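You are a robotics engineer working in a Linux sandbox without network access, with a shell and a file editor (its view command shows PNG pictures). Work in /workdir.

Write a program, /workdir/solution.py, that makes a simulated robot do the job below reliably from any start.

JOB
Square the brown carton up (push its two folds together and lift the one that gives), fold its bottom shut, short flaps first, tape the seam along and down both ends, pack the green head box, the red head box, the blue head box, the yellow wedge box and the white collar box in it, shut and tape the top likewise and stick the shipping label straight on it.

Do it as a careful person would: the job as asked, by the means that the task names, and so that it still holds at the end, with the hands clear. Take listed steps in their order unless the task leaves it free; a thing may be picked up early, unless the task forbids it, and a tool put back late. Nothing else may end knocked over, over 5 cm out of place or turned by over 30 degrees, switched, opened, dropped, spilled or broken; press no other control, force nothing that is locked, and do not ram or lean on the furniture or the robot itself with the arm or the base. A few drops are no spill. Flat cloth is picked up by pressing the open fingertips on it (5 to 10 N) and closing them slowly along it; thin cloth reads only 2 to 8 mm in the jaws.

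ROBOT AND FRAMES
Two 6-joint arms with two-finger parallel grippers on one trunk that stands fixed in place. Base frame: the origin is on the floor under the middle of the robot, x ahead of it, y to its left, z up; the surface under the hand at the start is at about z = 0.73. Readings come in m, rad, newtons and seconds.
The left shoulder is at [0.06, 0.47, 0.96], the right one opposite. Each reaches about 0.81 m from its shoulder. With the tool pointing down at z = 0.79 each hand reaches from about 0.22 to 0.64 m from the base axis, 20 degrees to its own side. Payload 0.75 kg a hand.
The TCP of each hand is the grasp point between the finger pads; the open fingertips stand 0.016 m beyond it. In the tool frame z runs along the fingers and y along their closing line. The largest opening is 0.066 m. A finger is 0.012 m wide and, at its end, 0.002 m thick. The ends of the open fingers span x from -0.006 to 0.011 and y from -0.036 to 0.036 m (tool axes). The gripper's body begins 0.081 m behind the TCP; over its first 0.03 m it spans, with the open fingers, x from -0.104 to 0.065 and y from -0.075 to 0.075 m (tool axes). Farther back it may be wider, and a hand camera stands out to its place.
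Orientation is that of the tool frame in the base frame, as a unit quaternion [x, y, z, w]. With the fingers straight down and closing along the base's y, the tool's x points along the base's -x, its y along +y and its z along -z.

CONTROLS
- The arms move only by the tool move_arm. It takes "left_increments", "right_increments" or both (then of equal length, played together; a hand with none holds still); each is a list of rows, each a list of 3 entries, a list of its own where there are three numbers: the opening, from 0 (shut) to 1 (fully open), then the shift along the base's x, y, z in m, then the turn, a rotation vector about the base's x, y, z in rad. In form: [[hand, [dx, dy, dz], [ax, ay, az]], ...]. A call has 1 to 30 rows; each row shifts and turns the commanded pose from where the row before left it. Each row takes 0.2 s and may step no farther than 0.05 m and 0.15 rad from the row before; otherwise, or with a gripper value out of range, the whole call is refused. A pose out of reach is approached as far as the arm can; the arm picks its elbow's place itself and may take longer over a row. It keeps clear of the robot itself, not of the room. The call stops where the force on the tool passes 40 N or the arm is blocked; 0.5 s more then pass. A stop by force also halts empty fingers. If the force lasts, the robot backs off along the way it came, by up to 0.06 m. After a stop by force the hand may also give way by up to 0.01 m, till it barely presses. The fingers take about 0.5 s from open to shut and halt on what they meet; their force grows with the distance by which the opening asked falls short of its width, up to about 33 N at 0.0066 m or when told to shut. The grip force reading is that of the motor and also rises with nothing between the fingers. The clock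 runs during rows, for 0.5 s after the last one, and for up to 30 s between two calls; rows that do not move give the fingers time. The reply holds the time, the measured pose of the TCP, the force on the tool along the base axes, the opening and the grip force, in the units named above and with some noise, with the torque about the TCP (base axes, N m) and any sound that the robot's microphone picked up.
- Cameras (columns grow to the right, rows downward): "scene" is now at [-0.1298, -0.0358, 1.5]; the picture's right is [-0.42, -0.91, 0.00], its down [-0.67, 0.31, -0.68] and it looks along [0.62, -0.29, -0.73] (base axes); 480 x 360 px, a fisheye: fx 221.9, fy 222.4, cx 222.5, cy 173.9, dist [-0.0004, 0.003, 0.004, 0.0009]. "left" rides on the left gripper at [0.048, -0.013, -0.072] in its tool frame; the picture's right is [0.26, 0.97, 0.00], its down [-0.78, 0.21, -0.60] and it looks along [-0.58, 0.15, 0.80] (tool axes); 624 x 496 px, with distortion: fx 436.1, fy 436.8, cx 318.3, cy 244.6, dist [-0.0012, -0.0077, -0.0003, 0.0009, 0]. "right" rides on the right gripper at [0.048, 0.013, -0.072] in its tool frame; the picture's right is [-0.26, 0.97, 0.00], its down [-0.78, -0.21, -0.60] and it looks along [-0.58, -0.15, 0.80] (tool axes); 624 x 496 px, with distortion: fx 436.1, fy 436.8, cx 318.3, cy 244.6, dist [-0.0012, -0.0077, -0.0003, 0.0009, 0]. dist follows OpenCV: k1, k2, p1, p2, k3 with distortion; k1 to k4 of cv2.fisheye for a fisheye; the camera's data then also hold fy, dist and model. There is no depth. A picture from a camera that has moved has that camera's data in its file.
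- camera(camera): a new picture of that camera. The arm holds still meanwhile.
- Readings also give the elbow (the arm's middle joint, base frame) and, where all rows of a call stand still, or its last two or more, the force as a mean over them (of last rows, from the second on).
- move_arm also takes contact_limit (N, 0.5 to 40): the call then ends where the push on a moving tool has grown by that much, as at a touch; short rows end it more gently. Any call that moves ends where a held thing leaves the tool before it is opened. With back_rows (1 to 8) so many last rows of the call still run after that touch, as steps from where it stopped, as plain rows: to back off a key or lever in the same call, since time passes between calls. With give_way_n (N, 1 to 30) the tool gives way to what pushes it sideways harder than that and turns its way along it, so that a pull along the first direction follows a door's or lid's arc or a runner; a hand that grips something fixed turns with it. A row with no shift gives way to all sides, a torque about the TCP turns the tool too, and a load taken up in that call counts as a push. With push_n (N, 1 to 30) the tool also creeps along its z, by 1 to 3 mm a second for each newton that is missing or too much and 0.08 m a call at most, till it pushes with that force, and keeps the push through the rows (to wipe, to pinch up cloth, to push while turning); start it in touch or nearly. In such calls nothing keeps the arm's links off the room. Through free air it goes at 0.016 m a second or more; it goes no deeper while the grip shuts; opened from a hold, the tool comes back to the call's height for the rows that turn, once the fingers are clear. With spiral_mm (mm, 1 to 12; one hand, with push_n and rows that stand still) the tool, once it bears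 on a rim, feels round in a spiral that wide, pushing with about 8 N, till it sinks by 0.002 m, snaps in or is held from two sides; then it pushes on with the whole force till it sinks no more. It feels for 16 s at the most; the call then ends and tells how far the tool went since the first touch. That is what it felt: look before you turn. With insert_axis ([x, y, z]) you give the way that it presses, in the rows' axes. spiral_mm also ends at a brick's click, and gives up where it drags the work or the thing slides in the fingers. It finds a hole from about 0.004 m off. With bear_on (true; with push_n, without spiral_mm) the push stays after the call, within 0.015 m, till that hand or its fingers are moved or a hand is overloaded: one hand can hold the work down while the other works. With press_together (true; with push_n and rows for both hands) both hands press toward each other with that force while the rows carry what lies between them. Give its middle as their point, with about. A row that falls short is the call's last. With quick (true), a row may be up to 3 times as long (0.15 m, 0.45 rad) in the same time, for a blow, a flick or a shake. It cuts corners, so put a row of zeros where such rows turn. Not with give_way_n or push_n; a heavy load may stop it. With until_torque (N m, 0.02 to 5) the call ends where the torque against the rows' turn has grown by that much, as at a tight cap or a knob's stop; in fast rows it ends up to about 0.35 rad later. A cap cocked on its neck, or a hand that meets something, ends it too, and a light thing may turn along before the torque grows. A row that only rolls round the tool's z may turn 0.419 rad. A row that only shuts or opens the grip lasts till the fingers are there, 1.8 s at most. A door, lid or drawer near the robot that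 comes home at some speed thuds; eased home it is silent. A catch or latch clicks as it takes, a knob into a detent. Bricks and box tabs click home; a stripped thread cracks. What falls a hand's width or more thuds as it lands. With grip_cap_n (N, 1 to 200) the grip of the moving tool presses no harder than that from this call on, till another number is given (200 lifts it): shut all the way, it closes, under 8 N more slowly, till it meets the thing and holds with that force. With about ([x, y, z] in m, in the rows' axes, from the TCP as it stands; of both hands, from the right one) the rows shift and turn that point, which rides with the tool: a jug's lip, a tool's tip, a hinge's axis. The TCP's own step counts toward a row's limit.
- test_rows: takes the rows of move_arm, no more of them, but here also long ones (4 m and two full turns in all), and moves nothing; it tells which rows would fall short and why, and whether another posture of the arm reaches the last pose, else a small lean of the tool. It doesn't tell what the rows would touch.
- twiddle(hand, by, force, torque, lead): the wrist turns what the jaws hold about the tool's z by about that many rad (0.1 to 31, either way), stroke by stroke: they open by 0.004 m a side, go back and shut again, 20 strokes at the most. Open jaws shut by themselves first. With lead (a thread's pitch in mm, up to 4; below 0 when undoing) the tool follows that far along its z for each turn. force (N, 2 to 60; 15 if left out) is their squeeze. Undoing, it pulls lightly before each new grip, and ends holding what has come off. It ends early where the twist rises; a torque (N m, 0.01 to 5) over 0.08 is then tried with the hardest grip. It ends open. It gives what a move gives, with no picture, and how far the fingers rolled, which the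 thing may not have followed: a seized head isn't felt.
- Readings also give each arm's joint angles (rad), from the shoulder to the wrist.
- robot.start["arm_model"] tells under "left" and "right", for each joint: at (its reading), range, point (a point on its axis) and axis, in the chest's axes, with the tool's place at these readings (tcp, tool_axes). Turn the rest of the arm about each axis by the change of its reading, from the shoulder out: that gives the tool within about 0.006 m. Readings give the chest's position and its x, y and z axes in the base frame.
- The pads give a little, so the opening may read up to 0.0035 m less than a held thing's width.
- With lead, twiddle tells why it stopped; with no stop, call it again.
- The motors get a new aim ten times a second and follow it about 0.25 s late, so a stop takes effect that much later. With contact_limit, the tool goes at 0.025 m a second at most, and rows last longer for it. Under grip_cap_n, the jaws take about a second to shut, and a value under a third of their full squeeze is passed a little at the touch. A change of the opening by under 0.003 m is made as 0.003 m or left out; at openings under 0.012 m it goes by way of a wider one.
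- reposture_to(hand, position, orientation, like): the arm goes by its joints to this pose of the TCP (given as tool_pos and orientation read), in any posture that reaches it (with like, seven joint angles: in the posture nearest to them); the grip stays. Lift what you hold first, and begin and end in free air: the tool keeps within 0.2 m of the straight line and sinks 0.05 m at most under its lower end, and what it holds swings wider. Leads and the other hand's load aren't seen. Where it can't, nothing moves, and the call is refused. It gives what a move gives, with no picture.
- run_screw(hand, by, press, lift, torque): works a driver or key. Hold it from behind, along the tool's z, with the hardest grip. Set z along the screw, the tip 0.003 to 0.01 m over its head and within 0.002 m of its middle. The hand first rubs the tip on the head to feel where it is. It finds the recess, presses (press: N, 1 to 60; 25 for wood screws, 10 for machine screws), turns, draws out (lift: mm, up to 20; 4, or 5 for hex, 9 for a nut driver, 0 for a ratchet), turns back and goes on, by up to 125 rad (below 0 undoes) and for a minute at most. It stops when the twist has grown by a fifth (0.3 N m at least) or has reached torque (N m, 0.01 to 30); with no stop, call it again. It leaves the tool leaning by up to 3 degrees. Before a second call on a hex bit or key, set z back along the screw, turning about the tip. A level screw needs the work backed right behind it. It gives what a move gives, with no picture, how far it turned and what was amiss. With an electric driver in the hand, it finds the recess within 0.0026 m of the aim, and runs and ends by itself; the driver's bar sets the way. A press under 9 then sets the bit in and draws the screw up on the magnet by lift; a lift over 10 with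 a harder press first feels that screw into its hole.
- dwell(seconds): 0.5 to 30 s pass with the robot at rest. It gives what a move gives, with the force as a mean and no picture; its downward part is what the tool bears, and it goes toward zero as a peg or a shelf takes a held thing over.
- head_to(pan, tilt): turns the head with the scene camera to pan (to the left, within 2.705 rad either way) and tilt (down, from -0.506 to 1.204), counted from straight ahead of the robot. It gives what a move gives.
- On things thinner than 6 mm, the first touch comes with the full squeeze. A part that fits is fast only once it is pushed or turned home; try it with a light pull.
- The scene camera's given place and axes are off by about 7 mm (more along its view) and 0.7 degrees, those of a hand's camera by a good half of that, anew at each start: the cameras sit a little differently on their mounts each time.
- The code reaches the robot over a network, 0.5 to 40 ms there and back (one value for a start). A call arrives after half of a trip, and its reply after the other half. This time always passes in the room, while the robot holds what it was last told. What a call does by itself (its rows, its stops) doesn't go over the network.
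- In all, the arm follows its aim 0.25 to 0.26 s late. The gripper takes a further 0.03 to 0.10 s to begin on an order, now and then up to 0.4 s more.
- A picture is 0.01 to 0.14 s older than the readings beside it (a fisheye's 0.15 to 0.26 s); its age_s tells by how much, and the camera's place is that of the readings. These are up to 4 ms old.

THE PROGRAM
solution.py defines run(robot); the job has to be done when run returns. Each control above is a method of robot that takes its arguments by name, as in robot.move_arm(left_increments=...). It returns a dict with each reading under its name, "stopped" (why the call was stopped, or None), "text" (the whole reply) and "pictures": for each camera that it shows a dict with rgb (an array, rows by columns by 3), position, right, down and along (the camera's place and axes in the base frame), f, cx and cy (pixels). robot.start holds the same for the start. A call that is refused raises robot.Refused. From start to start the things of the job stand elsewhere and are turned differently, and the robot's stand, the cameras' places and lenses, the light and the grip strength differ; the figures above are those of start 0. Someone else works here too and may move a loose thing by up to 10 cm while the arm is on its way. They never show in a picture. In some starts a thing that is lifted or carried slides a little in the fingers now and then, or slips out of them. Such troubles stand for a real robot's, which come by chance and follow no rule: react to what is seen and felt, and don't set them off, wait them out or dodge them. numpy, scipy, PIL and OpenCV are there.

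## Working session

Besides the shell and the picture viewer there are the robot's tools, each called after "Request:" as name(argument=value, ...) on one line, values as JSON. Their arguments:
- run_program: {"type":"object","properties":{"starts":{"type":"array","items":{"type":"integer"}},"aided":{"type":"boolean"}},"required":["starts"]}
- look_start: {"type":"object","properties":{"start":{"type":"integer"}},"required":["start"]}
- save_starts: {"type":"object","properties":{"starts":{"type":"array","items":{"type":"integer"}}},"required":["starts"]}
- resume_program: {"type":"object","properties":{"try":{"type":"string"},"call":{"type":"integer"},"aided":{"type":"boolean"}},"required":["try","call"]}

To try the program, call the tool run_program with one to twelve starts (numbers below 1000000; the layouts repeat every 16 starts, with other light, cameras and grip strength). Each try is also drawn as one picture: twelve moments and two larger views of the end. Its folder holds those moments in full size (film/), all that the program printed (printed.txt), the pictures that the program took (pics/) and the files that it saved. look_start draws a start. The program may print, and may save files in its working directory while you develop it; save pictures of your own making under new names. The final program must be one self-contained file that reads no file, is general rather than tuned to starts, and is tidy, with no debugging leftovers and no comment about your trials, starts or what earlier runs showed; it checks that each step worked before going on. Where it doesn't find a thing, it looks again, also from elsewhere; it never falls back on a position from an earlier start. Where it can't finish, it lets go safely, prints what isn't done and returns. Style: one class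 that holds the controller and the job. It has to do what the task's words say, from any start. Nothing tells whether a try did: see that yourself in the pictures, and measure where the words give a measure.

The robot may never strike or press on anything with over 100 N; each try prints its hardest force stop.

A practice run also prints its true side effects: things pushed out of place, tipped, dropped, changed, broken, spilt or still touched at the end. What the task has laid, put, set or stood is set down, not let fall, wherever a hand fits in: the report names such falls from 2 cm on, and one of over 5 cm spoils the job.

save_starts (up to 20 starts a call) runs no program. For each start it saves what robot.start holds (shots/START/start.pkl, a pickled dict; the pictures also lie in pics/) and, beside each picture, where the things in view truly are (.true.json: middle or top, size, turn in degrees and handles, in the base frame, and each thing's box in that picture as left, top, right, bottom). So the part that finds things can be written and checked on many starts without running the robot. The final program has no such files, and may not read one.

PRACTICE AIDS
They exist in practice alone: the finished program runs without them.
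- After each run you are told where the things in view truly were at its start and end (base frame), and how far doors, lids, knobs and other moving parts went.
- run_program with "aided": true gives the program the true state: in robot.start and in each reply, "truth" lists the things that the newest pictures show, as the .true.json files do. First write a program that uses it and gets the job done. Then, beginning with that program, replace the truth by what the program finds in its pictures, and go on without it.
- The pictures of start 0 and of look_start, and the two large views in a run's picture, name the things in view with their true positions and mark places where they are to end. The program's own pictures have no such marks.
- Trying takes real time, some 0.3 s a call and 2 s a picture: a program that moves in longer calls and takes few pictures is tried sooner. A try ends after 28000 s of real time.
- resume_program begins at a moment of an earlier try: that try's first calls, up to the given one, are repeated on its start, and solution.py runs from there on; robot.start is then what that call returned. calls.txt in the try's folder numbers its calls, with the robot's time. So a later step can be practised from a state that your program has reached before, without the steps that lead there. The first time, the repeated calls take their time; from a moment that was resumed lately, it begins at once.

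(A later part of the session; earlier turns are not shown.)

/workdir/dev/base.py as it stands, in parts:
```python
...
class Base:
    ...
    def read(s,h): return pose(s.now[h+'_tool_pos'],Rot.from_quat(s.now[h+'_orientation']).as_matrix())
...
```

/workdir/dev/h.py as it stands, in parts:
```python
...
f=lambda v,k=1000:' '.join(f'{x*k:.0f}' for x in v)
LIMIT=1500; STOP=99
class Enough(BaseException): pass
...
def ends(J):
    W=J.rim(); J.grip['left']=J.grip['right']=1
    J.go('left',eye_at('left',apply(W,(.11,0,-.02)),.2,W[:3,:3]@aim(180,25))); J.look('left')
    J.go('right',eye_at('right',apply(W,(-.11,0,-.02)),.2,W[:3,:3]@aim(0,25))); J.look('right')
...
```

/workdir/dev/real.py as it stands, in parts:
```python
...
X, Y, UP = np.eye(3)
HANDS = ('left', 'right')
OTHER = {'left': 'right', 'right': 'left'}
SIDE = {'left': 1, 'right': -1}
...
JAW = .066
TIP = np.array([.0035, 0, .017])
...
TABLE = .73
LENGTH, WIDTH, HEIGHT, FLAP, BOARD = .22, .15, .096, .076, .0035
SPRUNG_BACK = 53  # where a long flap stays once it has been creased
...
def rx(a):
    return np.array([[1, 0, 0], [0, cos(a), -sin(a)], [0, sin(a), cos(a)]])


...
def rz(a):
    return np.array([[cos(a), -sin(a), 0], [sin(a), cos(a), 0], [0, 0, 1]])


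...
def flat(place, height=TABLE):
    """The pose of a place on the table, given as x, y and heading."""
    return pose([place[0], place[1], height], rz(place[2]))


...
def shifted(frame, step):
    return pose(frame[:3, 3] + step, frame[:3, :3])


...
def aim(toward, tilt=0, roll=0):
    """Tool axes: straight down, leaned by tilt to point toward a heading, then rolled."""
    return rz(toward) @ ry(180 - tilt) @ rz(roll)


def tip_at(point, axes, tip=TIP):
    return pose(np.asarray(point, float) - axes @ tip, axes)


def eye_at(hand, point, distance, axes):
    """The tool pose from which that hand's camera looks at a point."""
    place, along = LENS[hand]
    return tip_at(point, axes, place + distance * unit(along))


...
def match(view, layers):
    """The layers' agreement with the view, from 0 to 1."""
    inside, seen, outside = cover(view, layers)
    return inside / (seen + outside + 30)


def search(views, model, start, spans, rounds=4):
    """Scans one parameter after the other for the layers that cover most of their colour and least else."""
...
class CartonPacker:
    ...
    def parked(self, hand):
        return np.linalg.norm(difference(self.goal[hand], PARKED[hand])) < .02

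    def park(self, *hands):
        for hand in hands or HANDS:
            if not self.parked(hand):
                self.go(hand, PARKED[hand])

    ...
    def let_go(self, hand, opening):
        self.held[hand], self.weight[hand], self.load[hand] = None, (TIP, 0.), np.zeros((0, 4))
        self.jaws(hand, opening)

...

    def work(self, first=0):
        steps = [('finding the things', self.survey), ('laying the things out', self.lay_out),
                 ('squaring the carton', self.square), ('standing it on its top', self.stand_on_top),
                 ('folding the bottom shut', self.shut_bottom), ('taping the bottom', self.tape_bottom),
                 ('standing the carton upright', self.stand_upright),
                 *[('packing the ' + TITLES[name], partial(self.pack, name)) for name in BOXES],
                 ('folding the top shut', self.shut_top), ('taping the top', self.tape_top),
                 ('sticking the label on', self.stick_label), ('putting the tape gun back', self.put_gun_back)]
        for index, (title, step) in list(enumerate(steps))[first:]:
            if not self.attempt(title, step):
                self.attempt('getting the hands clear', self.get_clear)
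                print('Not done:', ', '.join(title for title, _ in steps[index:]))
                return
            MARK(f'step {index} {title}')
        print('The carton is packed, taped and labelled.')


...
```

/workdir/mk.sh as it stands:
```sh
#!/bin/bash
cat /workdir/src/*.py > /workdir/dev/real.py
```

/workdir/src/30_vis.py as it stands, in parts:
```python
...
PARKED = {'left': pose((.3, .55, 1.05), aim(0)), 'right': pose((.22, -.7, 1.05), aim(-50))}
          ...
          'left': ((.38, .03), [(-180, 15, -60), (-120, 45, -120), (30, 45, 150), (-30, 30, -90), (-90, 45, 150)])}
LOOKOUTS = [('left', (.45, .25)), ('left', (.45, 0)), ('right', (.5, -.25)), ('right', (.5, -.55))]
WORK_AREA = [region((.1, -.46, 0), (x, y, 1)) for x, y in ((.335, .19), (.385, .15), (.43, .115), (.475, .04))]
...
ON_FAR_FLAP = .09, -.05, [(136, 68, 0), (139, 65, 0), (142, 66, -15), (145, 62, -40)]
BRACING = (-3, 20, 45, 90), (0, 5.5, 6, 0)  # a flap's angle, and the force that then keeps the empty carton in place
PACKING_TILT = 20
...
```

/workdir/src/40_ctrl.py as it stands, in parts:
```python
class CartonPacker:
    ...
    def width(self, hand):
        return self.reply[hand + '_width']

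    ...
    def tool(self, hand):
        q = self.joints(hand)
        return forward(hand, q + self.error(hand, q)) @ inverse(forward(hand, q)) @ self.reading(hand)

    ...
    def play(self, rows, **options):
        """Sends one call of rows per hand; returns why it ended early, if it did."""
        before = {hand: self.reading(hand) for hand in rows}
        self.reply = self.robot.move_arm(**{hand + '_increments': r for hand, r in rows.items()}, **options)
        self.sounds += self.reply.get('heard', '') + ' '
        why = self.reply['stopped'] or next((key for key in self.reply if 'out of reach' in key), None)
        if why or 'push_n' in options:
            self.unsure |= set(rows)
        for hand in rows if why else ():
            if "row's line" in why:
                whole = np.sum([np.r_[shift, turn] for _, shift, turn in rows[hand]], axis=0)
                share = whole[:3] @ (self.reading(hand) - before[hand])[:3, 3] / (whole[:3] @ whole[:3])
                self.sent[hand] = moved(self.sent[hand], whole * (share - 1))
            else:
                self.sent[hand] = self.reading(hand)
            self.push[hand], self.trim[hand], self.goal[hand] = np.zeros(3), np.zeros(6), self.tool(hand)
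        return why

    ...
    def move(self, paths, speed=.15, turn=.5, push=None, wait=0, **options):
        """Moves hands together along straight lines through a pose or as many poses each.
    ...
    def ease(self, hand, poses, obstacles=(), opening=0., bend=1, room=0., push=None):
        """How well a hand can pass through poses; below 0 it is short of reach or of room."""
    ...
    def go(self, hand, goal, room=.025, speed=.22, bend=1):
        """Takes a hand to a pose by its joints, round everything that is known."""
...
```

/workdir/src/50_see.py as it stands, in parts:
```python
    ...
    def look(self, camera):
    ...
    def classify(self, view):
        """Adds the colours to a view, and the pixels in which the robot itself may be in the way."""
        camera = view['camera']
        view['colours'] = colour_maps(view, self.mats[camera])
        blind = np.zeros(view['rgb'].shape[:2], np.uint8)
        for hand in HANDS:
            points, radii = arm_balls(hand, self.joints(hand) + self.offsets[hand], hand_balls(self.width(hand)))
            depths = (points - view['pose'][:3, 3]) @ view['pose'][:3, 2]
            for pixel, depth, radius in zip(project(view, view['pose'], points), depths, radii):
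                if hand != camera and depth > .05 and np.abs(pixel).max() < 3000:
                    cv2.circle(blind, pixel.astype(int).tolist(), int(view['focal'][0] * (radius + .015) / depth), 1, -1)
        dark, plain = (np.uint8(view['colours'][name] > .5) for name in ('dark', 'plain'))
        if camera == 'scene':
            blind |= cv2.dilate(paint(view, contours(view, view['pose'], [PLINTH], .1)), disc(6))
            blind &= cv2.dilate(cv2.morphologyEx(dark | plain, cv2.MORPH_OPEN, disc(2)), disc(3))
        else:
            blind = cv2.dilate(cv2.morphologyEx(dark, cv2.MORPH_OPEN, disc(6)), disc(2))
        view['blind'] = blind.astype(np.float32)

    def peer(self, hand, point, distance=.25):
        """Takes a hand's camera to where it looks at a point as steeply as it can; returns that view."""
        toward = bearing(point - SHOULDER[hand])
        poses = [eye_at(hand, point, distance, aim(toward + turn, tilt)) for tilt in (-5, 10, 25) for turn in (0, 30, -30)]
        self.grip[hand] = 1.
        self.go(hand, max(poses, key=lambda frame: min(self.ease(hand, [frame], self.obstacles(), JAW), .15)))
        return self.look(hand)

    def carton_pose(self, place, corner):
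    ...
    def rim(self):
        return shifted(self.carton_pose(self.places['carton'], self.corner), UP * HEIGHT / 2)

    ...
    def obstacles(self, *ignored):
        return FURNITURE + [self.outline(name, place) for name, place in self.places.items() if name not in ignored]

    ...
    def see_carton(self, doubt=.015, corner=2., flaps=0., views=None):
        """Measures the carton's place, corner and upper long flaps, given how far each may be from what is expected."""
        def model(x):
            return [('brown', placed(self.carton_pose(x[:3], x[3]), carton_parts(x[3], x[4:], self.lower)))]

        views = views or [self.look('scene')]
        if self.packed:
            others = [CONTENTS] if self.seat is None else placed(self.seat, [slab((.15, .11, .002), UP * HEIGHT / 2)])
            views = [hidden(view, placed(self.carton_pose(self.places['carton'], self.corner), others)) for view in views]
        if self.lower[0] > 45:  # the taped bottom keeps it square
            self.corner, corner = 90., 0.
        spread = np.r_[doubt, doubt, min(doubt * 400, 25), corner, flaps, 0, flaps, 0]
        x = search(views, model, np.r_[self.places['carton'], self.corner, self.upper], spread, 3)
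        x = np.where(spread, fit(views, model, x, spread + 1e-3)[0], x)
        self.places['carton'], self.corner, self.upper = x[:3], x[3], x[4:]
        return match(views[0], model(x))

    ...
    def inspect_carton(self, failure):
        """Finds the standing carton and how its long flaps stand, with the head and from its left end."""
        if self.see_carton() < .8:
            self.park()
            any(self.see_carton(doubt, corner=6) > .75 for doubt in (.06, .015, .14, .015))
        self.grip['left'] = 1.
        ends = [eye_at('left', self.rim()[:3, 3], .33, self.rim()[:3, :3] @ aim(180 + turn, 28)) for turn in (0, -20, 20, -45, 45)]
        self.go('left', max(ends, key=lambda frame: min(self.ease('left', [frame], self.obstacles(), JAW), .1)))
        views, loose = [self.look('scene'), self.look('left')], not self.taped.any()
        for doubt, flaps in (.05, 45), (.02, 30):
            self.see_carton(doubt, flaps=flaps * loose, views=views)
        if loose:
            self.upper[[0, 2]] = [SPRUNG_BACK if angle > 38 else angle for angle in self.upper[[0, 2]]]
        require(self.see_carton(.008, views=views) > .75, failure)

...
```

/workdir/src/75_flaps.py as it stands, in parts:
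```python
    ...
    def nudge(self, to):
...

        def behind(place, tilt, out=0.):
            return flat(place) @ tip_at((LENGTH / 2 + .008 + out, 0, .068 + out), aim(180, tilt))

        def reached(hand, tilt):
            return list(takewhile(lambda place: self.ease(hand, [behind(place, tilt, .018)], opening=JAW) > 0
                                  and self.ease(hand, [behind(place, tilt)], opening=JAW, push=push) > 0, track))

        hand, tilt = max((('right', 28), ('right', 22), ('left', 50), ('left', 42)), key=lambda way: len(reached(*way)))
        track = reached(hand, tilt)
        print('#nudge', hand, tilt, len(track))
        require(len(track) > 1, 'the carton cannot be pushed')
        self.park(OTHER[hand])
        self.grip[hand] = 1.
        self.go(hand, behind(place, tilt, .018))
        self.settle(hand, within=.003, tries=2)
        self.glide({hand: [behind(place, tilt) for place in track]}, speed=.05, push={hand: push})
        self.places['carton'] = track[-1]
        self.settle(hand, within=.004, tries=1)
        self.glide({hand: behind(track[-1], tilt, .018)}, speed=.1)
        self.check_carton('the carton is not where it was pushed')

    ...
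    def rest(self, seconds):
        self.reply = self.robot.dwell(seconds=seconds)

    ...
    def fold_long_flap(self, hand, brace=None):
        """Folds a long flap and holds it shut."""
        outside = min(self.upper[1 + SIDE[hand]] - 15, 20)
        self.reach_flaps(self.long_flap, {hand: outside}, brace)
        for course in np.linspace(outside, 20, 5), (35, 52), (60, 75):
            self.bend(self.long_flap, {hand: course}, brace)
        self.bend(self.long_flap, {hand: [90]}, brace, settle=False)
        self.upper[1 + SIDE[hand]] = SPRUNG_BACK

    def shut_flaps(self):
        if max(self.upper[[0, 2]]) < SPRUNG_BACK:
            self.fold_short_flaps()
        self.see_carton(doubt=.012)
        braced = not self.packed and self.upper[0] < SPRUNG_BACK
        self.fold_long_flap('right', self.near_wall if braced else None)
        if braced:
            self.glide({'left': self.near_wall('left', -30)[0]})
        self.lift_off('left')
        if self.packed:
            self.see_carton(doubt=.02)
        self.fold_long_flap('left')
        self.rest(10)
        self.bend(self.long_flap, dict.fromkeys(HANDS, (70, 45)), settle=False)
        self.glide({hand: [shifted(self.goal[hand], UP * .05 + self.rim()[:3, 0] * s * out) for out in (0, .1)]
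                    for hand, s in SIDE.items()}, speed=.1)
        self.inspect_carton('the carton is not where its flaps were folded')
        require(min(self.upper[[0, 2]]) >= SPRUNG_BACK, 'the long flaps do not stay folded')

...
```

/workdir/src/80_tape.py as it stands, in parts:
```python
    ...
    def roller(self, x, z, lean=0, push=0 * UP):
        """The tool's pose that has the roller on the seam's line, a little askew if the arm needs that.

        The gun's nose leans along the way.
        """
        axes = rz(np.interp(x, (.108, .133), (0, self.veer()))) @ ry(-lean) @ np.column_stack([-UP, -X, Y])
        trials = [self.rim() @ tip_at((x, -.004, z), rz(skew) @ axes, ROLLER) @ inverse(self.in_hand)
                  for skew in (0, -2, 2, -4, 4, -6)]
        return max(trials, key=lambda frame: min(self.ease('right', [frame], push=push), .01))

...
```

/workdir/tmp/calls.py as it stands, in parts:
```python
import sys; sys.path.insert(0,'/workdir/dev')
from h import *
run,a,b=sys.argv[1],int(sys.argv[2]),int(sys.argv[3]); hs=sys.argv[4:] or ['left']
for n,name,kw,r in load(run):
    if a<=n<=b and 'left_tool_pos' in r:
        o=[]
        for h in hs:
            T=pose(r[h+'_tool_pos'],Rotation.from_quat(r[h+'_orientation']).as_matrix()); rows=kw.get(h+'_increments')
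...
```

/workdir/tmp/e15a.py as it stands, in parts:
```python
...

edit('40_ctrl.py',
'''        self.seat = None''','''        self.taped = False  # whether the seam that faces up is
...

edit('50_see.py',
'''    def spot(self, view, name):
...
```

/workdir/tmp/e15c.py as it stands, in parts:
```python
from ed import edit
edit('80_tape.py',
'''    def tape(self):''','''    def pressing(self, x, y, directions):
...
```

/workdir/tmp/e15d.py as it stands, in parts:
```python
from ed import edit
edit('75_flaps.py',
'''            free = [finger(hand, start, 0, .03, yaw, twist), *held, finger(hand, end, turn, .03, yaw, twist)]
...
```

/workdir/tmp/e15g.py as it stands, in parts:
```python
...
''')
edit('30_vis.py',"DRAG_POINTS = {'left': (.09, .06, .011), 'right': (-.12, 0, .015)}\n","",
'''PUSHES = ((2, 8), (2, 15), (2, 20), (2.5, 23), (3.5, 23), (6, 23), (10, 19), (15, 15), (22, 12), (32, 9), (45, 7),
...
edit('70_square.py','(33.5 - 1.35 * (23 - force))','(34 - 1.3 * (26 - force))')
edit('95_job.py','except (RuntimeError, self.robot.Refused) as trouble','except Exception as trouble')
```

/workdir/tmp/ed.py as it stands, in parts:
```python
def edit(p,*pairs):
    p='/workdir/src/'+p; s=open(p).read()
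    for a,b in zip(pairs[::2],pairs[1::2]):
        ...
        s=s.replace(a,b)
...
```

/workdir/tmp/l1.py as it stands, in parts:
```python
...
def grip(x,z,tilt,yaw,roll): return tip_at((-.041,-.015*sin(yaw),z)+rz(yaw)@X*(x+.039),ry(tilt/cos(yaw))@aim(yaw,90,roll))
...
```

```bash
cd /workdir; python3 tmp/calls.py 098_start62 277 290 | cut -c1-260; sed -n 88,97p runs/098_start62/printed.txt | cut -c1-220
```

```text
277 move_ l tip 290 -153 972 F -3 6 -1 q 66 36 62 18 41 -16 | rows 1 -1 -2 1  
278 move_ l tip 288 -151 908 F -2 6 26 q 66 38 70 21 31 -21 | rows 9 -6 18 -123  
279 move_ l tip 289 -153 913 F -1 0 5 q 66 38 70 22 31 -21 | rows 0   stopped in row 6 (right hand): the held thing left the tool;
280 move_ l tip 289 -152 930 F 0 -0 -0 q 66 37 69 21 32 -20 | rows 10 1 14 217 {'grip_cap_n': 200} stopped in row 1 (right hand): the held thing left the tool;
281 move_ l tip 290 -153 931 F 1 -2 2 q 66 37 69 21 31 -21 | rows 0   
282 move_ l tip 289 -153 931 F 1 -3 2 q 66 37 69 21 31 -21 | rows 0  {'grip_cap_n': 200} 
284 repos l tip 290 -152 929 F 0 1 4 q 66 37 69 21 31 -20 | rows 0  {'hand': 'left'} 
285 move_ l tip 293 537 1034 F 3 1 2 q -20 -20 113 5 89 -16 | rows 24 7 682 111  
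286 repos l tip 292 537 1033 F 3 1 1 q -20 -21 113 5 89 -16 | rows 0  {'hand': 'right'} 
287 move_ l tip 291 536 1033 F 3 -0 0 q -20 -21 113 5 89 -16 | rows 0   
288 move_ l tip 291 536 1033 F 2 1 -0 q -20 -21 113 5 89 -16 | rows 0   
257 squeezed L(302 28 836) e(0 -0 2) F(-5 16 4) w0 R(337 -199 835) e(2 -1 1) F(1 -14 1) w0 | true(316 -87 854 h99 c88 t0) b[53 96 53 96] err(2 2 -0 h-0) est c89 [53 92 53 92]
258 down L(279 -115 836) e(8 4 6) F(-4 21 5) w0 R(322 -342 834) e(-1 -0 4) F(1 -13 7) w0 | true(297 -230 854 h100 c88 t0) b[53 96 53 96] err(21 145 0 h-2) est c89 [53 92 53 92]
261 see 0.94 true(295 -231 854 h101 c87 t0) b[53 96 53 96] err(5 2 -0 h0) est c93 [53 92 53 92]
== at taping @261 t=455.8 real=722
263 refind gun right True 370 -724 30 err 10,3,1
266 gripped L(263 -79 891) e(0 1 1) F(0 -2 -2) w0 R(417 -698 738) e(0 1 -1) F(-0 0 2) w22 | roller(-454 -201 -143) psi90 ax(0 -0 100) est-true(-4 3 -83) held(63 -3 -4 a-0 -10 0)
268 swung L(263 -79 891) e(0 1 1) F(1 -2 -2) w0 R(455 -678 835) e(2 -0 1) F(0 -1 -6) w22 | roller(-448 -233 -127) psi31 ax(17 -42 89) est-true(1 -8 -1) held(56 -3 -1 a1 -37 0)
== gun @269 t=473.0 real=751
275 see 0.95 true(295 -231 854 h101 c87 t0) b[53 96 53 96] err(4 2 -0 h0) est c94 [51 92 52 92]
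275 see gun roller(-157 -14 53) psi-9 ax(3 100 -3) est-true(2 -2 0) held(49 -0 -9 a-2 -38 -0) in hand -4 -0 -3 -0 -28 -0
```

```bash
cd /workdir/tmp; cat > e1.py <<'E'
from ed import edit
edit('75_flaps.py',
"""        def behind(place, tilt, out=0.):
            return flat(place) @ tip_at((LENGTH / 2 + .008 + out, 0, .068 + out), aim(180, tilt))

        def reached(hand, tilt):
            return list(takewhile(lambda place: self.ease(hand, [behind(place, tilt, .018)], opening=JAW) > 0
                                  and self.ease(hand, [behind(place, tilt)], opening=JAW, push=push) > 0, track))

        hand, tilt = max((('right', 28), ('right', 22), ('left', 50), ('left', 42)), key=lambda way: len(reached(*way)))
        track = reached(hand, tilt)
        print('#nudge', hand, tilt, len(track))
""","""        def behind(place, axes, out=0.):
            return flat(place) @ tip_at((LENGTH / 2 + .008 + out, 0, .068 + out), axes)

        def reached(hand, axes):
            return list(takewhile(lambda place: self.ease(hand, [behind(place, axes, .018)], opening=JAW) > 0
                                  and self.ease(hand, [behind(place, axes)], opening=JAW, push=push) > 0, track))

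        ways = [(hand, rx(lean) @ aim(180, tilt)) for hand, tilt, lean in NUDGING]
        hand, axes = max(ways, key=lambda way: len(reached(*way)))
        track = reached(hand, axes)
        print('#nudge', hand, axes[:, 2].round(2), len(track))
""",
"self.go(hand, behind(place, tilt, .018))","self.go(hand, behind(place, axes, .018))",
"[behind(place, tilt) for place in track]","[behind(place, axes) for place in track]",
"behind(track[-1], tilt, .018)","behind(track[-1], axes, .018)",
"""        self.upper[1 + SIDE[hand]] = SPRUNG_BACK

    def shut""","""        self.upper[1 + SIDE[hand]] = 90

    def shut""",
"""        if self.packed:
            self.see_carton(doubt=.02)
        self.fold_long_flap('left')
        self.rest(10)
""","""        self.see_carton(doubt=.02)
        self.fold_long_flap('left')
        self.rest(10)
        self.upper[[0, 2]] = SPRUNG_BACK
""")
edit('30_vis.py',
"LOOKOUTS = [('left', (.45, .25)), ('left', (.45, 0)), ('right', (.5, -.25)), ('right', (.5, -.55))]",
"LOOKOUTS = [('right', (.32, -.62)), ('left', (.45, .25)), ('left', (.42, 0)), ('right', (.47, -.25)), ('right', (.5, -.55))]",
"BRACING =","NUDGING = ('right', 28, 0), ('right', 22, 0), ('left', 50, 0), ('left', 50, 12), ('left', 48, 20)  # tilt and lean\nBRACING =")
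edit('50_see.py',
"""                self.grip[hand] = 1.
                self.go(hand, eye_at(hand, [*point, TABLE], .4, aim(0)))
            view = self.look(hand or 'scene')
""","""                self.park(OTHER[hand])
            view = self.peer(hand, np.r_[point, TABLE], .4) if point else self.look('scene')
""",
"""        self.go('left', max(ends, key=lambda frame: min(self.ease('left', [frame], self.obstacles(), JAW), .1)))
""","""        ends.append(PARKED['left'])
        self.go('left', max(ends, key=lambda frame: min(self.ease('left', [frame], self.obstacles(), JAW), .02)))
""")
edit('40_ctrl.py',
"            self.unsure |= set(rows)\n","            self.unsure |= set(HANDS if why else rows)\n")
edit('80_tape.py',
"self.rim() @ tip_at((x, -.004, z), rz(skew)","self.rim() @ tip_at((x, y, z), rz(skew)",
"""        axes = rz(np.interp(x, (.108, .133)""","""        y = np.interp(x, (-.084, .108), (.002, -.005))  # the tape's pull draws the roller aside
        axes = rz(np.interp(x, (.108, .133)""")
edit('95_job.py',
"""        for hand in HANDS:
            if self.held[hand] and self.held[hand][0] != 'label' and self.width(hand) < .012:
                self.let_go(hand, JAW)
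            if not self.held[hand]:
                self.contact[hand] = TIP
            if not self.parked(hand):
                self.trim[hand], tool = np.zeros(6), self.tool(hand)
                self.move({hand: [shifted(tool, UP * up - tool[:3, 2] * [.04, .04, 0]) for up in (.07, .13)]},
                          speed=.08, grip_cap_n=200)
""","""        self.rest(1.5)
        for hand in HANDS:
            if self.held[hand] and self.held[hand][0] != 'label' and self.width(hand) < .012:
                self.let_go(hand, JAW)
            if not self.held[hand]:
                self.contact[hand] = TIP
        for hand in HANDS:
            self.trim[hand], tool = np.zeros(6), self.tool(hand)
            way = [shifted(tool, UP * up - tool[:3, 2] * [.04, .04, 0]) for up in (.07, .13)]
            for _ in range(3):
                if not self.parked(hand) and self.tool(hand)[2, 3] < tool[2, 3] + .06:
                    self.move({hand: way}, speed=.08, grip_cap_n=200)
""")
E
python3 e1.py; cd ..; sed -i 's/^LIMIT=1500/LIMIT=1900/' dev/h.py; ./mk.sh; python3 dev/dr.py | tail -20; cat solution.py | cut -c1-200
```

```text
dry ok 682.7000000000007
#ways {'left': (0, 0, 1), 'right': (0, 0, 1)} [0.1, 0.1]
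#gap -13 39 ['fold_long_flap:1584', 'reach_flaps:1518']
#gap -13 12 ['fold_long_flap:1584', 'reach_flaps:1518']
#ways {'left': (3, 0, 1), 'right': (0, 0, 1)} [0.1, 0.1]
#took [True, True, True, True, True, True] [True, True, True] False
#ways {'left': (12, -12, 1), 'right': (0, 0, 1)} [np.float64(0.04), 0.1]
#gap 199 -20 ['stand_upright:1995', 'carry:1425']
#gap 20 -17 ['stand_upright:1995', 'carry:1425']
#gap 4 -4 ['attempt:2075', 'pack:1814']
#gap 6 -3 ['attempt:2075', 'pack:1814']
#gap 7 -13 ['attempt:2075', 'pack:1814']
#gap 5 -4 ['attempt:2075', 'pack:1814']
#gap 4 -6 ['attempt:2075', 'pack:1814']
#gap -11 32 ['fold_long_flap:1584', 'reach_flaps:1518']
#nudge left [-0.77  0.13 -0.63] 11
#took [True, True, True, True, True, True] [True, True, True] False
#way right 0 -90 -0.034 1.0
#gap 77 -14 ['lay_label:1907', 'take_label:1889']
#gun [0. 0. 0.] 0
import sys; sys.dont_write_bytecode=True; sys.path.insert(0,'/workdir/dev')
def run(robot):
    import shutil,traceback; shutil.copy('/workdir/dev/x.py','x.py')
    import x
    try: x.run(robot)
    except BaseException as e: print('FAILED',repr(e)[:300],[f'{f.name}:{f.lineno}' for f in traceback.extract_tb(e.__traceback__)][1:])
    finally: print(' '*2600+'.')
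```

```bash
cd /workdir; sed -n 1,150p src/30_vis.py
```

```text
# Vision. A view is a picture with its camera's data; a layer is a colour's name with the parts that have it.

def project(view, camera, points):
    c, d = apply(inverse(camera), points), view['dist']
    if view['model'] == 'fisheye':
        r = np.hypot(c[:, 0], c[:, 1]) + 1e-12
        t = np.arctan2(r, c[:, 2])
        xy = c[:, :2] * (t * (1 + d[0] * t ** 2 + d[1] * t ** 4 + d[2] * t ** 6 + d[3] * t ** 8) / r)[:, None]
    else:
        u, v = (c[:, :2] / np.maximum(c[:, 2:], 1e-3)).T
        r2 = np.minimum(u * u + v * v, 2.)
        k = 1 + d[0] * r2 + d[1] * r2 ** 2 + d[4] * r2 ** 3
        bend = np.clip([2 * d[2] * u * v + d[3] * (r2 + 2 * u * u), d[2] * (r2 + 2 * v * v) + 2 * d[3] * u * v], -.1, .1)
        xy = np.column_stack([u * k, v * k]) + bend.T
    return xy * view['focal'] + view['middle']


def sample(image, pixels):
    return map_coordinates(image, [pixels[..., 1], pixels[..., 0]], order=1)


def disc(radius):
    return cv2.getStructuringElement(cv2.MORPH_ELLIPSE, (2 * radius + 1,) * 2)


def chroma(view):
    """Logarithms of red over blue, of green over both, and of the brightness."""
    r, g, b = np.log(cv2.GaussianBlur(view['rgb'], (0, 0), .8) + 4).transpose(2, 0, 1)
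    return np.array([r - b, g - (r + b) / 2, np.maximum(np.maximum(r, g), b)])


def table_grid(step, height):
    x, y = np.mgrid[.15:.72:step, -.8:.45:step]
    return np.dstack([x, y, np.full(x.shape, height)])


def mat_colour(views):
    """The chroma of the mat, which is the bluest large patch on the table."""
    found = []
    for view in views:
        pixels = project(view, view['pose'], table_grid(.005, TABLE)[10:-20, 25:-25].reshape(-1, 3))
        found.append(np.column_stack([sample(channel, pixels) for channel in chroma(view)]))
    found = np.vstack(found)
    found = found[found[:, 2] > np.percentile(found[found[:, 2] > 0, 2], 75) - .8]
    mat = np.percentile(found, 15, axis=0)
    for _ in range(5):
        mat = np.median(found[np.abs(found[:, 0] - mat[0]) < .08], axis=0)
    return mat


def colour_maps(view, mat):
    """For each colour, how surely each pixel has it."""
    warm, green, bright = chroma(view) - mat[:, None, None].astype(np.float32)
    yellowish = green - np.maximum(.16, .28 * warm - .15)
    reddish = -green - .1 * warm - .03
    neutral = ((warm - .15) / .15, (.55 - warm) / .15, (.15 - np.abs(green)) / .1)
    tests = {'brown': ((warm - .58) / .3, -reddish / .1, -yellowish / .1),
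             'tape': ((warm - 1.1) / .2, -reddish / .1, -yellowish / .1),
             'yellow': ((warm - .8) / .4, yellowish / .1),
             'red': ((warm - .65) / .4, reddish / .15),
             'green': ((green - .25) / .25, (.65 - warm) / .2),
             'blue': ((-.2 - warm) / .2,),
             'plain': ((warm - .1) / .15, *neutral[1:]),
             'white': (*neutral, (bright + .45) / .3),
             'paper': (*neutral, (bright - .2) / .3),
             'grey': ((warm - .1) / .15, *neutral[1:], (np.abs(bright + .1) - .3) / .2),
             'dark': ((warm + .1) / .1, (1. - warm) / .2, (.2 - np.abs(green)) / .1, (-.65 - bright) / .2)}
    maps = {name: np.clip(.5 + np.minimum.reduce(terms), 0, 1) for name, terms in tests.items()}
    for name in (*BOXES, 'paper'):  # closes the gaps that the lettering leaves
        maps[name] = cv2.morphologyEx(maps[name], cv2.MORPH_CLOSE, disc(4))
    return maps


def contours(view, camera, parts, step):
    """Each part's outline as a polygon whose points lie at a share of the way between two numbered corners."""
    found, first = [], 0
    for part in parts:
        local = apply(inverse(camera), part)
        if local[:, 2].min() > .02:
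            ring = cv2.convexHull((local[:, :2] / local[:, 2:]).astype(np.float32), returnPoints=False).ravel()
            after = np.roll(ring, -1)
            counts = np.maximum(1, np.linalg.norm(part[ring] - part[after], axis=1) / step).astype(int)
            a, b, n = np.repeat(ring, counts), np.repeat(after, counts), np.repeat(counts, counts)
            share = (np.arange(len(n)) - np.repeat(np.cumsum(counts) - counts, counts)) / n
            polygon = project(view, camera, part[a] + share[:, None] * (part[b] - part[a]))
            found.append((polygon, a + first, b + first, share + .5 / n))
        first += len(part)
    return found


def paint(view, outlines):
    mask = np.zeros(view['rgb'].shape[:2], np.uint8)
    for polygon, *_ in outlines:
        cv2.fillConvexPoly(mask, np.round(np.clip(polygon, -9000, 9000) * 16).astype(np.int32), 1, shift=4)
    return mask


def hidden(view, parts, rim=0):
    """The view with the pixels that show these parts, and a rim round them, to be ignored."""
    mask = cv2.dilate(paint(view, contours(view, view['pose'], parts, .06)), disc(rim))
    return {**view, 'blind': np.maximum(view['blind'], mask)}


def cover(view, layers):
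    """How many pixels of the layers have their colour, how many can be seen, and how many of it lie just outside."""
    inside = seen = outside = 0.
    for colour, parts in layers:
        mask = paint(view, contours(view, view['pose'], parts, .06))
        x, y, w, h = cv2.boundingRect(mask)
        window = np.s_[max(y - 8, 0):y + h + 8, max(x - 8, 0):x + w + 8]
        mask, clear = mask[window], 1 - view['blind'][window]
        found = view['colours'][colour][window] * clear
        inside += (found * mask).sum()
        seen += (clear * mask).sum()
        outside += (found * (cv2.dilate(mask, disc(6)) - mask)).sum()
    return inside, seen, outside


def match(view, layers):
    """The layers' agreement with the view, from 0 to 1."""
    inside, seen, outside = cover(view, layers)
    return inside / (seen + outside + 30)


def search(views, model, start, spans, rounds=4):
    """Scans one parameter after the other for the layers that cover most of their colour and least else."""
    def score(x):
        return sum(2.3 * inside - seen for inside, seen, _ in (cover(view, model(x)) for view in views))

    x = np.array(start, float)
    for scale in .55 ** np.arange(rounds):
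        for step in np.diag(spans)[np.nonzero(spans)]:
            x = max((x + step * scale * k / 3 for k in (0, 1, -1, 2, -2, 3, -3)), key=score)
    return x


def find_edges(view, camera, layers, reach):
    """Where the layers' outlines are seen: two corners, the share between them, the pixel and the normal."""
    found, first = [(np.zeros(0, int), np.zeros(0, int), np.zeros(0), np.zeros((0, 2)), np.zeros((0, 2)))], 0
    along = np.arange(-reach - 4., reach + 5.)
    for colour, parts in layers:
        outlines = contours(view, camera, parts, .006)
        first, base = first + sum(map(len, parts)), first
        if not outlines:
            continue
        mask = paint(view, outlines).astype(np.float32)
        pixel, a, b, share = (np.concatenate(column) for column in zip(*outlines))
        run = np.vstack([np.roll(polygon, -1, 0) - polygon for polygon, *_ in outlines])
```

```bash
cd /workdir; cat > clean.py <<'E'
"""dev/real.py -> dev/final.py without the development hooks"""
import re,ast
s=open('/workdir/dev/real.py').read()
s=''.join(l for l in s.splitlines(True) if not re.match(r"\s*(REP\(|MARK\(|TRACE\(|print\('#)",l))
s=s.replace('def work(self, first=0):','def work(self):').replace('list(enumerate(steps))[first:]','enumerate(steps)')
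ast.parse(s); assert not re.search(r'REP|MARK|TRACE',s)
open('/workdir/dev/final.py','w').write(s); print(len(s.splitlines()),'lines; longest',max(map(len,s.splitlines())))
E
python3 clean.py; python3 -m pyflakes dev/final.py 2>&1 | head; nproc
```

```text
2065 lines; longest 131
python3.13: No module named pyflakes
2
```

Request:
run_program(starts=[64,65,66,67,68,70,71,73,75,76,77,78], aided=true)

```text
start 64: the program ran to its end; ended at 1026 s after 565 calls; force stops 0; side effects: none; picture: runs/099_start64/film.png
truly, at the start (base frame, m): brown carton middle [0.355, -0.14, 0.732], turned -90.0 degrees; green head box middle [0.464, 0.138, 0.745], turned -101.0 degrees; brown carton inside top [0.313, -0.14, 0.808], turned -90.0 degrees; red head box middle [0.269, 0.167, 0.746], turned -108.0 degrees; blue head box middle [0.437, 0.229, 0.747], turned -171.0 degrees; yellow wedge box middle [0.625, 0.069, 0.745], turned 177.0 degrees; white collar box middle [0.55, 0.196, 0.744], turned 10.0 degrees; shipping label middle [0.585, -0.045, 0.805], turned -90.0 degrees; brown carton left wall middle [0.355, -0.105, 0.738], turned to 2.0 degrees (shut 90.0, open 0.0); brown carton left top flap middle [0.437, -0.105, 0.738], turned to 0.0 degrees (shut 90.0, open 0.0); brown carton front top flap middle [0.441, -0.14, 0.732], turned to 0.0 degrees (shut 90.0, open 0.0); brown carton left bottom flap middle [0.273, -0.105, 0.738], turned to 0.0 degrees (shut 90.0, open 0.0); brown carton front bottom flap middle [0.269, -0.14, 0.732], turned to 0.0 degrees (shut 90.0, open 0.0); brown carton back wall middle [0.355, -0.29, 0.741], turned to 178.0 degrees (shut 90.0, open 0.0); brown carton back top flap middle [0.441, -0.29, 0.741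], turned to 0.0 degrees (shut 90.0, open 0.0); brown carton back bottom flap middle [0.269, -0.29, 0.741], turned to 0.0 degrees (shut 90.0, open 0.0)
truly, at the end (base frame, m): brown carton middle [0.376, -0.215, 0.78], turned -79.0 degrees; shipping label middle [0.33, -0.228, 0.83], turned 8.0 degrees; red tape gun middle [0.418, -0.549, 0.759], turned 9.0 degrees
truly, parts that move: brown carton left wall turns from 90 (shut) to 0 (open) degrees: 2 at the start, 2 to 135.1 on the way, 87.4 at the end; brown carton left top flap turns from 90 (shut) to 0 (open) degrees: 0 at the start, 0 to 102.2 on the way, 90 at the end; brown carton front top flap turns from 90 (shut) to 0 (open) degrees: 0 at the start, -58.6 to 90.6 on the way, 90.3 at the end; brown carton left bottom flap turns from 90 (shut) to 0 (open) degrees: 0 at the start, 0 to 158.1 on the way, 89.7 at the end; brown carton front bottom flap turns from 90 (shut) to 0 (open) degrees: 0 at the start, -7.6 to 90.5 on the way, 90.1 at the end; brown carton back wall turns from 90 (shut) to 0 (open) degrees: 178 at the start, 45 to 178 on the way, 92.6 at the end; brown carton back top flap turns from 90 (shut) to 0 (open) degrees: 0 at the start, -65.5 to 90.4 on the way, 90 at the end; brown carton back bottom flap turns from 90 (shut) to 0 (open) degrees: 0 at the start, 0 to 90.5 on the way, 90 at the end
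                                                                                                                                                                                                                                                                                                                                                                                                                                                                                                                                                                                                                                                                                                                                                                                                                                                                                                                                                                                                                                                                                                                                                                                                                                                                                                                                                                                                                                                                                                                                                                                                                                                                                                                                                                                                                                                                                                                                                                                                                                                                                                                                                                                                                                                                                                                                                                                                                                                                                                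                                                                                                  .

start 65: the program ran to its end; ended at 1308 s after 745 calls; force stops 1, the hardest at 41 N; side effects: none; picture: runs/099_start65/film.png
truly, at the start (base frame, m): brown carton middle [0.399, -0.112, 0.732], turned -81.0 degrees; green head box middle [0.565, 0.11, 0.745], turned -137.0 degrees; brown carton inside top [0.357, -0.118, 0.808], turned -81.0 degrees; red head box middle [0.257, 0.096, 0.746], turned 177.0 degrees; blue head box middle [0.283, 0.256, 0.747], turned -116.0 degrees; yellow wedge box middle [0.432, 0.091, 0.745], turned -81.0 degrees; white collar box middle [0.49, 0.265, 0.744], turned -105.0 degrees; shipping label middle [0.575, -0.041, 0.805], turned -110.0 degrees; brown carton back wall middle [0.423, -0.26, 0.741], turned to 178.0 degrees (shut 90.0, open 0.0); brown carton front bottom flap middle [0.314, -0.125, 0.732], turned to 0.0 degrees (shut 90.0, open 0.0); brown carton back bottom flap middle [0.338, -0.273, 0.741], turned to 0.0 degrees (shut 90.0, open 0.0); brown carton left wall middle [0.393, -0.077, 0.738], turned to 2.0 degrees (shut 90.0, open 0.0); brown carton left bottom flap middle [0.312, -0.09, 0.738], turned to 0.0 degrees (shut 90.0, open 0.0); brown carton front top flap middle [0.484, -0.098, 0.732], turned to 0.0 degrees (shut 90.0, open 0.0); brown carton back top flap middle [0.508, -0.246, 0.741], turned to 0.0 degrees (shut 90.0, open 0.0); brown carton left top flap middle [0.475, -0.064, 0.738], turned to 0.0 degrees (shut 90.0, open 0.0)
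truly, at the end (base frame, m): brown carton middle [0.372, -0.212, 0.78], turned -79.0 degrees; shipping label middle [0.326, -0.23, 0.83], turned -168.0 degrees; red tape gun middle [0.407, -0.503, 0.759], turned 13.0 degrees
truly, parts that move: brown carton back wall turns from 90 (shut) to 0 (open) degrees: 178 at the start, 45 to 178 on the way, 92.3 at the end; brown carton front bottom flap turns from 90 (shut) to 0 (open) degrees: 0 at the start, -7 to 90.4 on the way, 90.1 at the end; brown carton back bottom flap turns from 90 (shut) to 0 (open) degrees: 0 at the start, -9 to 90.5 on the way, 90 at the end; brown carton left wall turns from 90 (shut) to 0 (open) degrees: 2 at the start, 2 to 135.1 on the way, 87.7 at the end; brown carton left bottom flap turns from 90 (shut) to 0 (open) degrees: 0 at the start, 0 to 148.8 on the way, 89.7 at the end; brown carton front top flap turns from 90 (shut) to 0 (open) degrees: 0 at the start, -57.6 to 90.6 on the way, 90.3 at the end; brown carton back top flap turns from 90 (shut) to 0 (open) degrees: 0 at the start, -62.2 to 90.4 on the way, 90 at the end; brown carton left top flap turns from 90 (shut) to 0 (open) degrees: 0 at the start, 0 to 99.4 on the way, 90 at the end
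                                                                                                                                                                                                                                                                                                                                                                                                                                                                                                                                                                                                                                                                                                                                                                                                                                                                                                                                                                                                                                                                                                                                                                                                                                                                                                                                                                                                                                                                                                                                                                                                                                                                                                                                                                                                                                                                                                                                                                                                                                                                                                                                                                                                                                                                                                                                                                                                                                                                                                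                                                                                                  .

start 66: the program ran to its end; ended at 450 s after 256 calls; force stops 1, the hardest at 42 N; side effects: none; picture: runs/099_start66/film.png
truly, at the start (base frame, m): brown carton middle [0.359, -0.201, 0.732], turned -106.0 degrees; green head box middle [0.277, -0.02, 0.745], turned -10.0 degrees; brown carton inside top [0.318, -0.19, 0.808], turned -106.0 degrees; red head box middle [0.249, 0.096, 0.746], turned 74.0 degrees; blue head box middle [0.425, 0.232, 0.747], turned 42.0 degrees; yellow wedge box middle [0.349, 0.128, 0.745], turned 24.0 degrees; white collar box middle [0.393, 0.036, 0.744], turned -47.0 degrees; shipping label middle [0.579, -0.057, 0.805], turned -120.0 degrees; brown carton left bottom flap middle [0.289, -0.145, 0.738], turned to 0.0 degrees (shut 90.0, open 0.0); brown carton left wall middle [0.368, -0.167, 0.738], turned to 2.0 degrees (shut 90.0, open 0.0); brown carton front bottom flap middle [0.276, -0.178, 0.732], turned to 0.0 degrees (shut 90.0, open 0.0); brown carton left top flap middle [0.448, -0.19, 0.738], turned to 0.0 degrees (shut 90.0, open 0.0); brown carton front top flap middle [0.442, -0.224, 0.732], turned to 0.0 degrees (shut 90.0, open 0.0); brown carton back bottom flap middle [0.235, -0.322, 0.741], turned to 0.0 degrees (shut 90.0, open 0.0); brown carton back wall middle [0.318, -0.345, 0.741], turned to 178.0 degrees (shut 90.0, open 0.0); brown carton back top flap middle [0.401, -0.369, 0.741], turned to 0.0 degrees (shut 90.0, open 0.0)
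truly, at the end (base frame, m): brown carton middle [0.401, 0.009, 0.854], turned 162.0 degrees; green head box middle [0.309, 0.302, 0.745], turned 0.0 degrees; brown carton inside top [0.376, -0.064, 0.896], turned 162.0 degrees; red head box middle [0.28, 0.228, 0.746], turned 0.0 degrees; blue head box middle [0.425, 0.232, 0.747], turned 42.0 degrees; yellow wedge box middle [0.455, 0.149, 0.745], turned 29.0 degrees; white collar box middle [0.554, 0.174, 0.744], turned -60.0 degrees; shipping label middle [0.579, -0.057, 0.805], turned -120.0 degrees; brown carton right wall middle [0.268, -0.028, 0.854], turned to 88.1 degrees (shut 90.0, open 0.0); brown carton right bottom flap middle [0.303, -0.041, 0.895], turned to 95.0 degrees (shut 90.0, open 0.0); brown carton right top flap middle [0.268, -0.028, 0.771], turned to 0.2 degrees (shut 90.0, open 0.0); brown carton back bottom flap middle [0.349, -0.131, 0.94], turned to 6.8 degrees (shut 90.0, open 0.0); brown carton back wall middle [0.347, -0.135, 0.854], turned to 91.9 degrees (shut 90.0, open 0.0); brown carton front bottom flap middle [0.4, 0.008, 0.94], turned to 0.7 degrees (shut 90.0, open 0.0); brown carton back top flap middle [0.347, -0.136, 0.768], turned to -0.9 degrees (shut 90.0, open 0.0); brown carton front top flap middle [0.399, 0.005, 0.768], turned to 6.0 degrees (shut 90.0, open 0.0)
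truly, parts that move: brown carton left bottom flap turns from 90 (shut) to 0 (open) degrees: 0 at the start, 0 to 120.7 on the way, 71.7 at the end; brown carton left wall turns from 90 (shut) to 0 (open) degrees: 2 at the start, 2 to 135.1 on the way, 88.1 at the end; brown carton front bottom flap turns from 90 (shut) to 0 (open) degrees: 0 at the start, -2.1 to 0.7 on the way, 0.7 at the end; brown carton left top flap turns from 90 (shut) to 0 (open) degrees: 0 at the start, 0 to 0 on the way, -0 at the end; brown carton front top flap turns from 90 (shut) to 0 (open) degrees: 0 at the start, 0 to 18.5 on the way, 6 at the end; brown carton back bottom flap turns from 90 (shut) to 0 (open) degrees: 0 at the start, 0 to 19.4 on the way, 6.8 at the end; brown carton back wall turns from 90 (shut) to 0 (open) degrees: 178 at the start, 45 to 178 on the way, 91.9 at the end; brown carton back top flap turns from 90 (shut) to 0 (open) degrees: 0 at the start, -8.4 to 1.7 on the way, -0.9 at the end
                                                                                                                                                                                                                                                                                                                                                                                                                                                                                                                                                                                                                                                                                                                                                                                                                                                                                                                                                                                                                                                                                                                                                                                                                                                                                                                                                                                                                                        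                                                                                                                                                                                                                                                                                                                                                                                                                                                                                                                                                                                                                                                                                                                                                                                                                                                                                                                                                                                                                                                                                                                                                          .

start 67: the program ran to its end; ended at 1057 s after 584 calls; force stops 0; side effects: none; picture: runs/099_start67/film.png
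truly, at the start (base frame, m): brown carton middle [0.301, -0.178, 0.732], turned -97.0 degrees; green head box middle [0.254, 0.004, 0.745], turned 74.0 degrees; brown carton inside top [0.259, -0.173, 0.808], turned -97.0 degrees; red head box middle [0.273, 0.137, 0.746], turned 47.0 degrees; blue head box middle [0.414, 0.128, 0.747], turned 111.0 degrees; yellow wedge box middle [0.505, 0.055, 0.745], turned 75.0 degrees; white collar box middle [0.543, 0.177, 0.744], turned -119.0 degrees; shipping label middle [0.575, -0.07, 0.805], turned -121.0 degrees; brown carton back top flap middle [0.369, -0.337, 0.741], turned to 0.0 degrees (shut 90.0, open 0.0); brown carton front top flap middle [0.387, -0.188, 0.732], turned to 0.0 degrees (shut 90.0, open 0.0); brown carton left top flap middle [0.387, -0.153, 0.738], turned to 0.0 degrees (shut 90.0, open 0.0); brown carton back wall middle [0.283, -0.327, 0.741], turned to 178.0 degrees (shut 90.0, open 0.0); brown carton left wall middle [0.305, -0.143, 0.738], turned to 2.0 degrees (shut 90.0, open 0.0); label feeder middle [0.597, -0.084, 0.767], turned -121.0 degrees; carton leaflet middle [0.734, -0.436, 0.863], turned -92.0 degrees; brown carton back bottom flap middle [0.197, -0.317, 0.741], turned to 0.0 degrees (shut 90.0, open 0.0)
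truly, at the end (base frame, m): brown carton middle [0.376, -0.207, 0.78], turned -78.0 degrees; shipping label middle [0.331, -0.222, 0.83], turned -168.0 degrees; red tape gun middle [0.454, -0.634, 0.759], turned -6.0 degrees
truly, parts that move: brown carton back top flap turns from 90 (shut) to 0 (open) degrees: 0 at the start, -61.2 to 90.5 on the way, 90 at the end; brown carton front top flap turns from 90 (shut) to 0 (open) degrees: 0 at the start, -65 to 90.7 on the way, 90.3 at the end; brown carton left top flap turns from 90 (shut) to 0 (open) degrees: 0 at the start, 0 to 103.6 on the way, 90 at the end; brown carton back wall turns from 90 (shut) to 0 (open) degrees: 178 at the start, 45 to 178 on the way, 92.5 at the end; brown carton left wall turns from 90 (shut) to 0 (open) degrees: 2 at the start, 2 to 135.1 on the way, 87.5 at the end; brown carton back bottom flap turns from 90 (shut) to 0 (open) degrees: 0 at the start, 0 to 90.5 on the way, 90 at the end; brown carton left bottom flap turns from 90 (shut) to 0 (open) degrees: 0 at the start, 0 to 157.2 on the way, 89.7 at the end; brown carton front bottom flap turns from 90 (shut) to 0 (open) degrees: 0 at the start, -9 to 90.6 on the way, 90 at the end
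                                                                                                                                                                                                                                                                                                                                                                                                                                                                                                                                                                                                                                                                                                                                                                                                                                                                                                                                                                                                                                                                                                                                                                                                                                                                                                                                                                                                                                                                                                                                                                                                                                                                                                                                                                                                                                                                                                                                                                                                                                                                                                                                                                                                                                                                                                                                                                                                                                                                                                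                                                                                                  .

start 68: the program ran to its end; ended at 1003 s after 589 calls; force stops 0; side effects: order blue on the floor; order blue was dropped, not set down; picture: runs/099_start68/film.png
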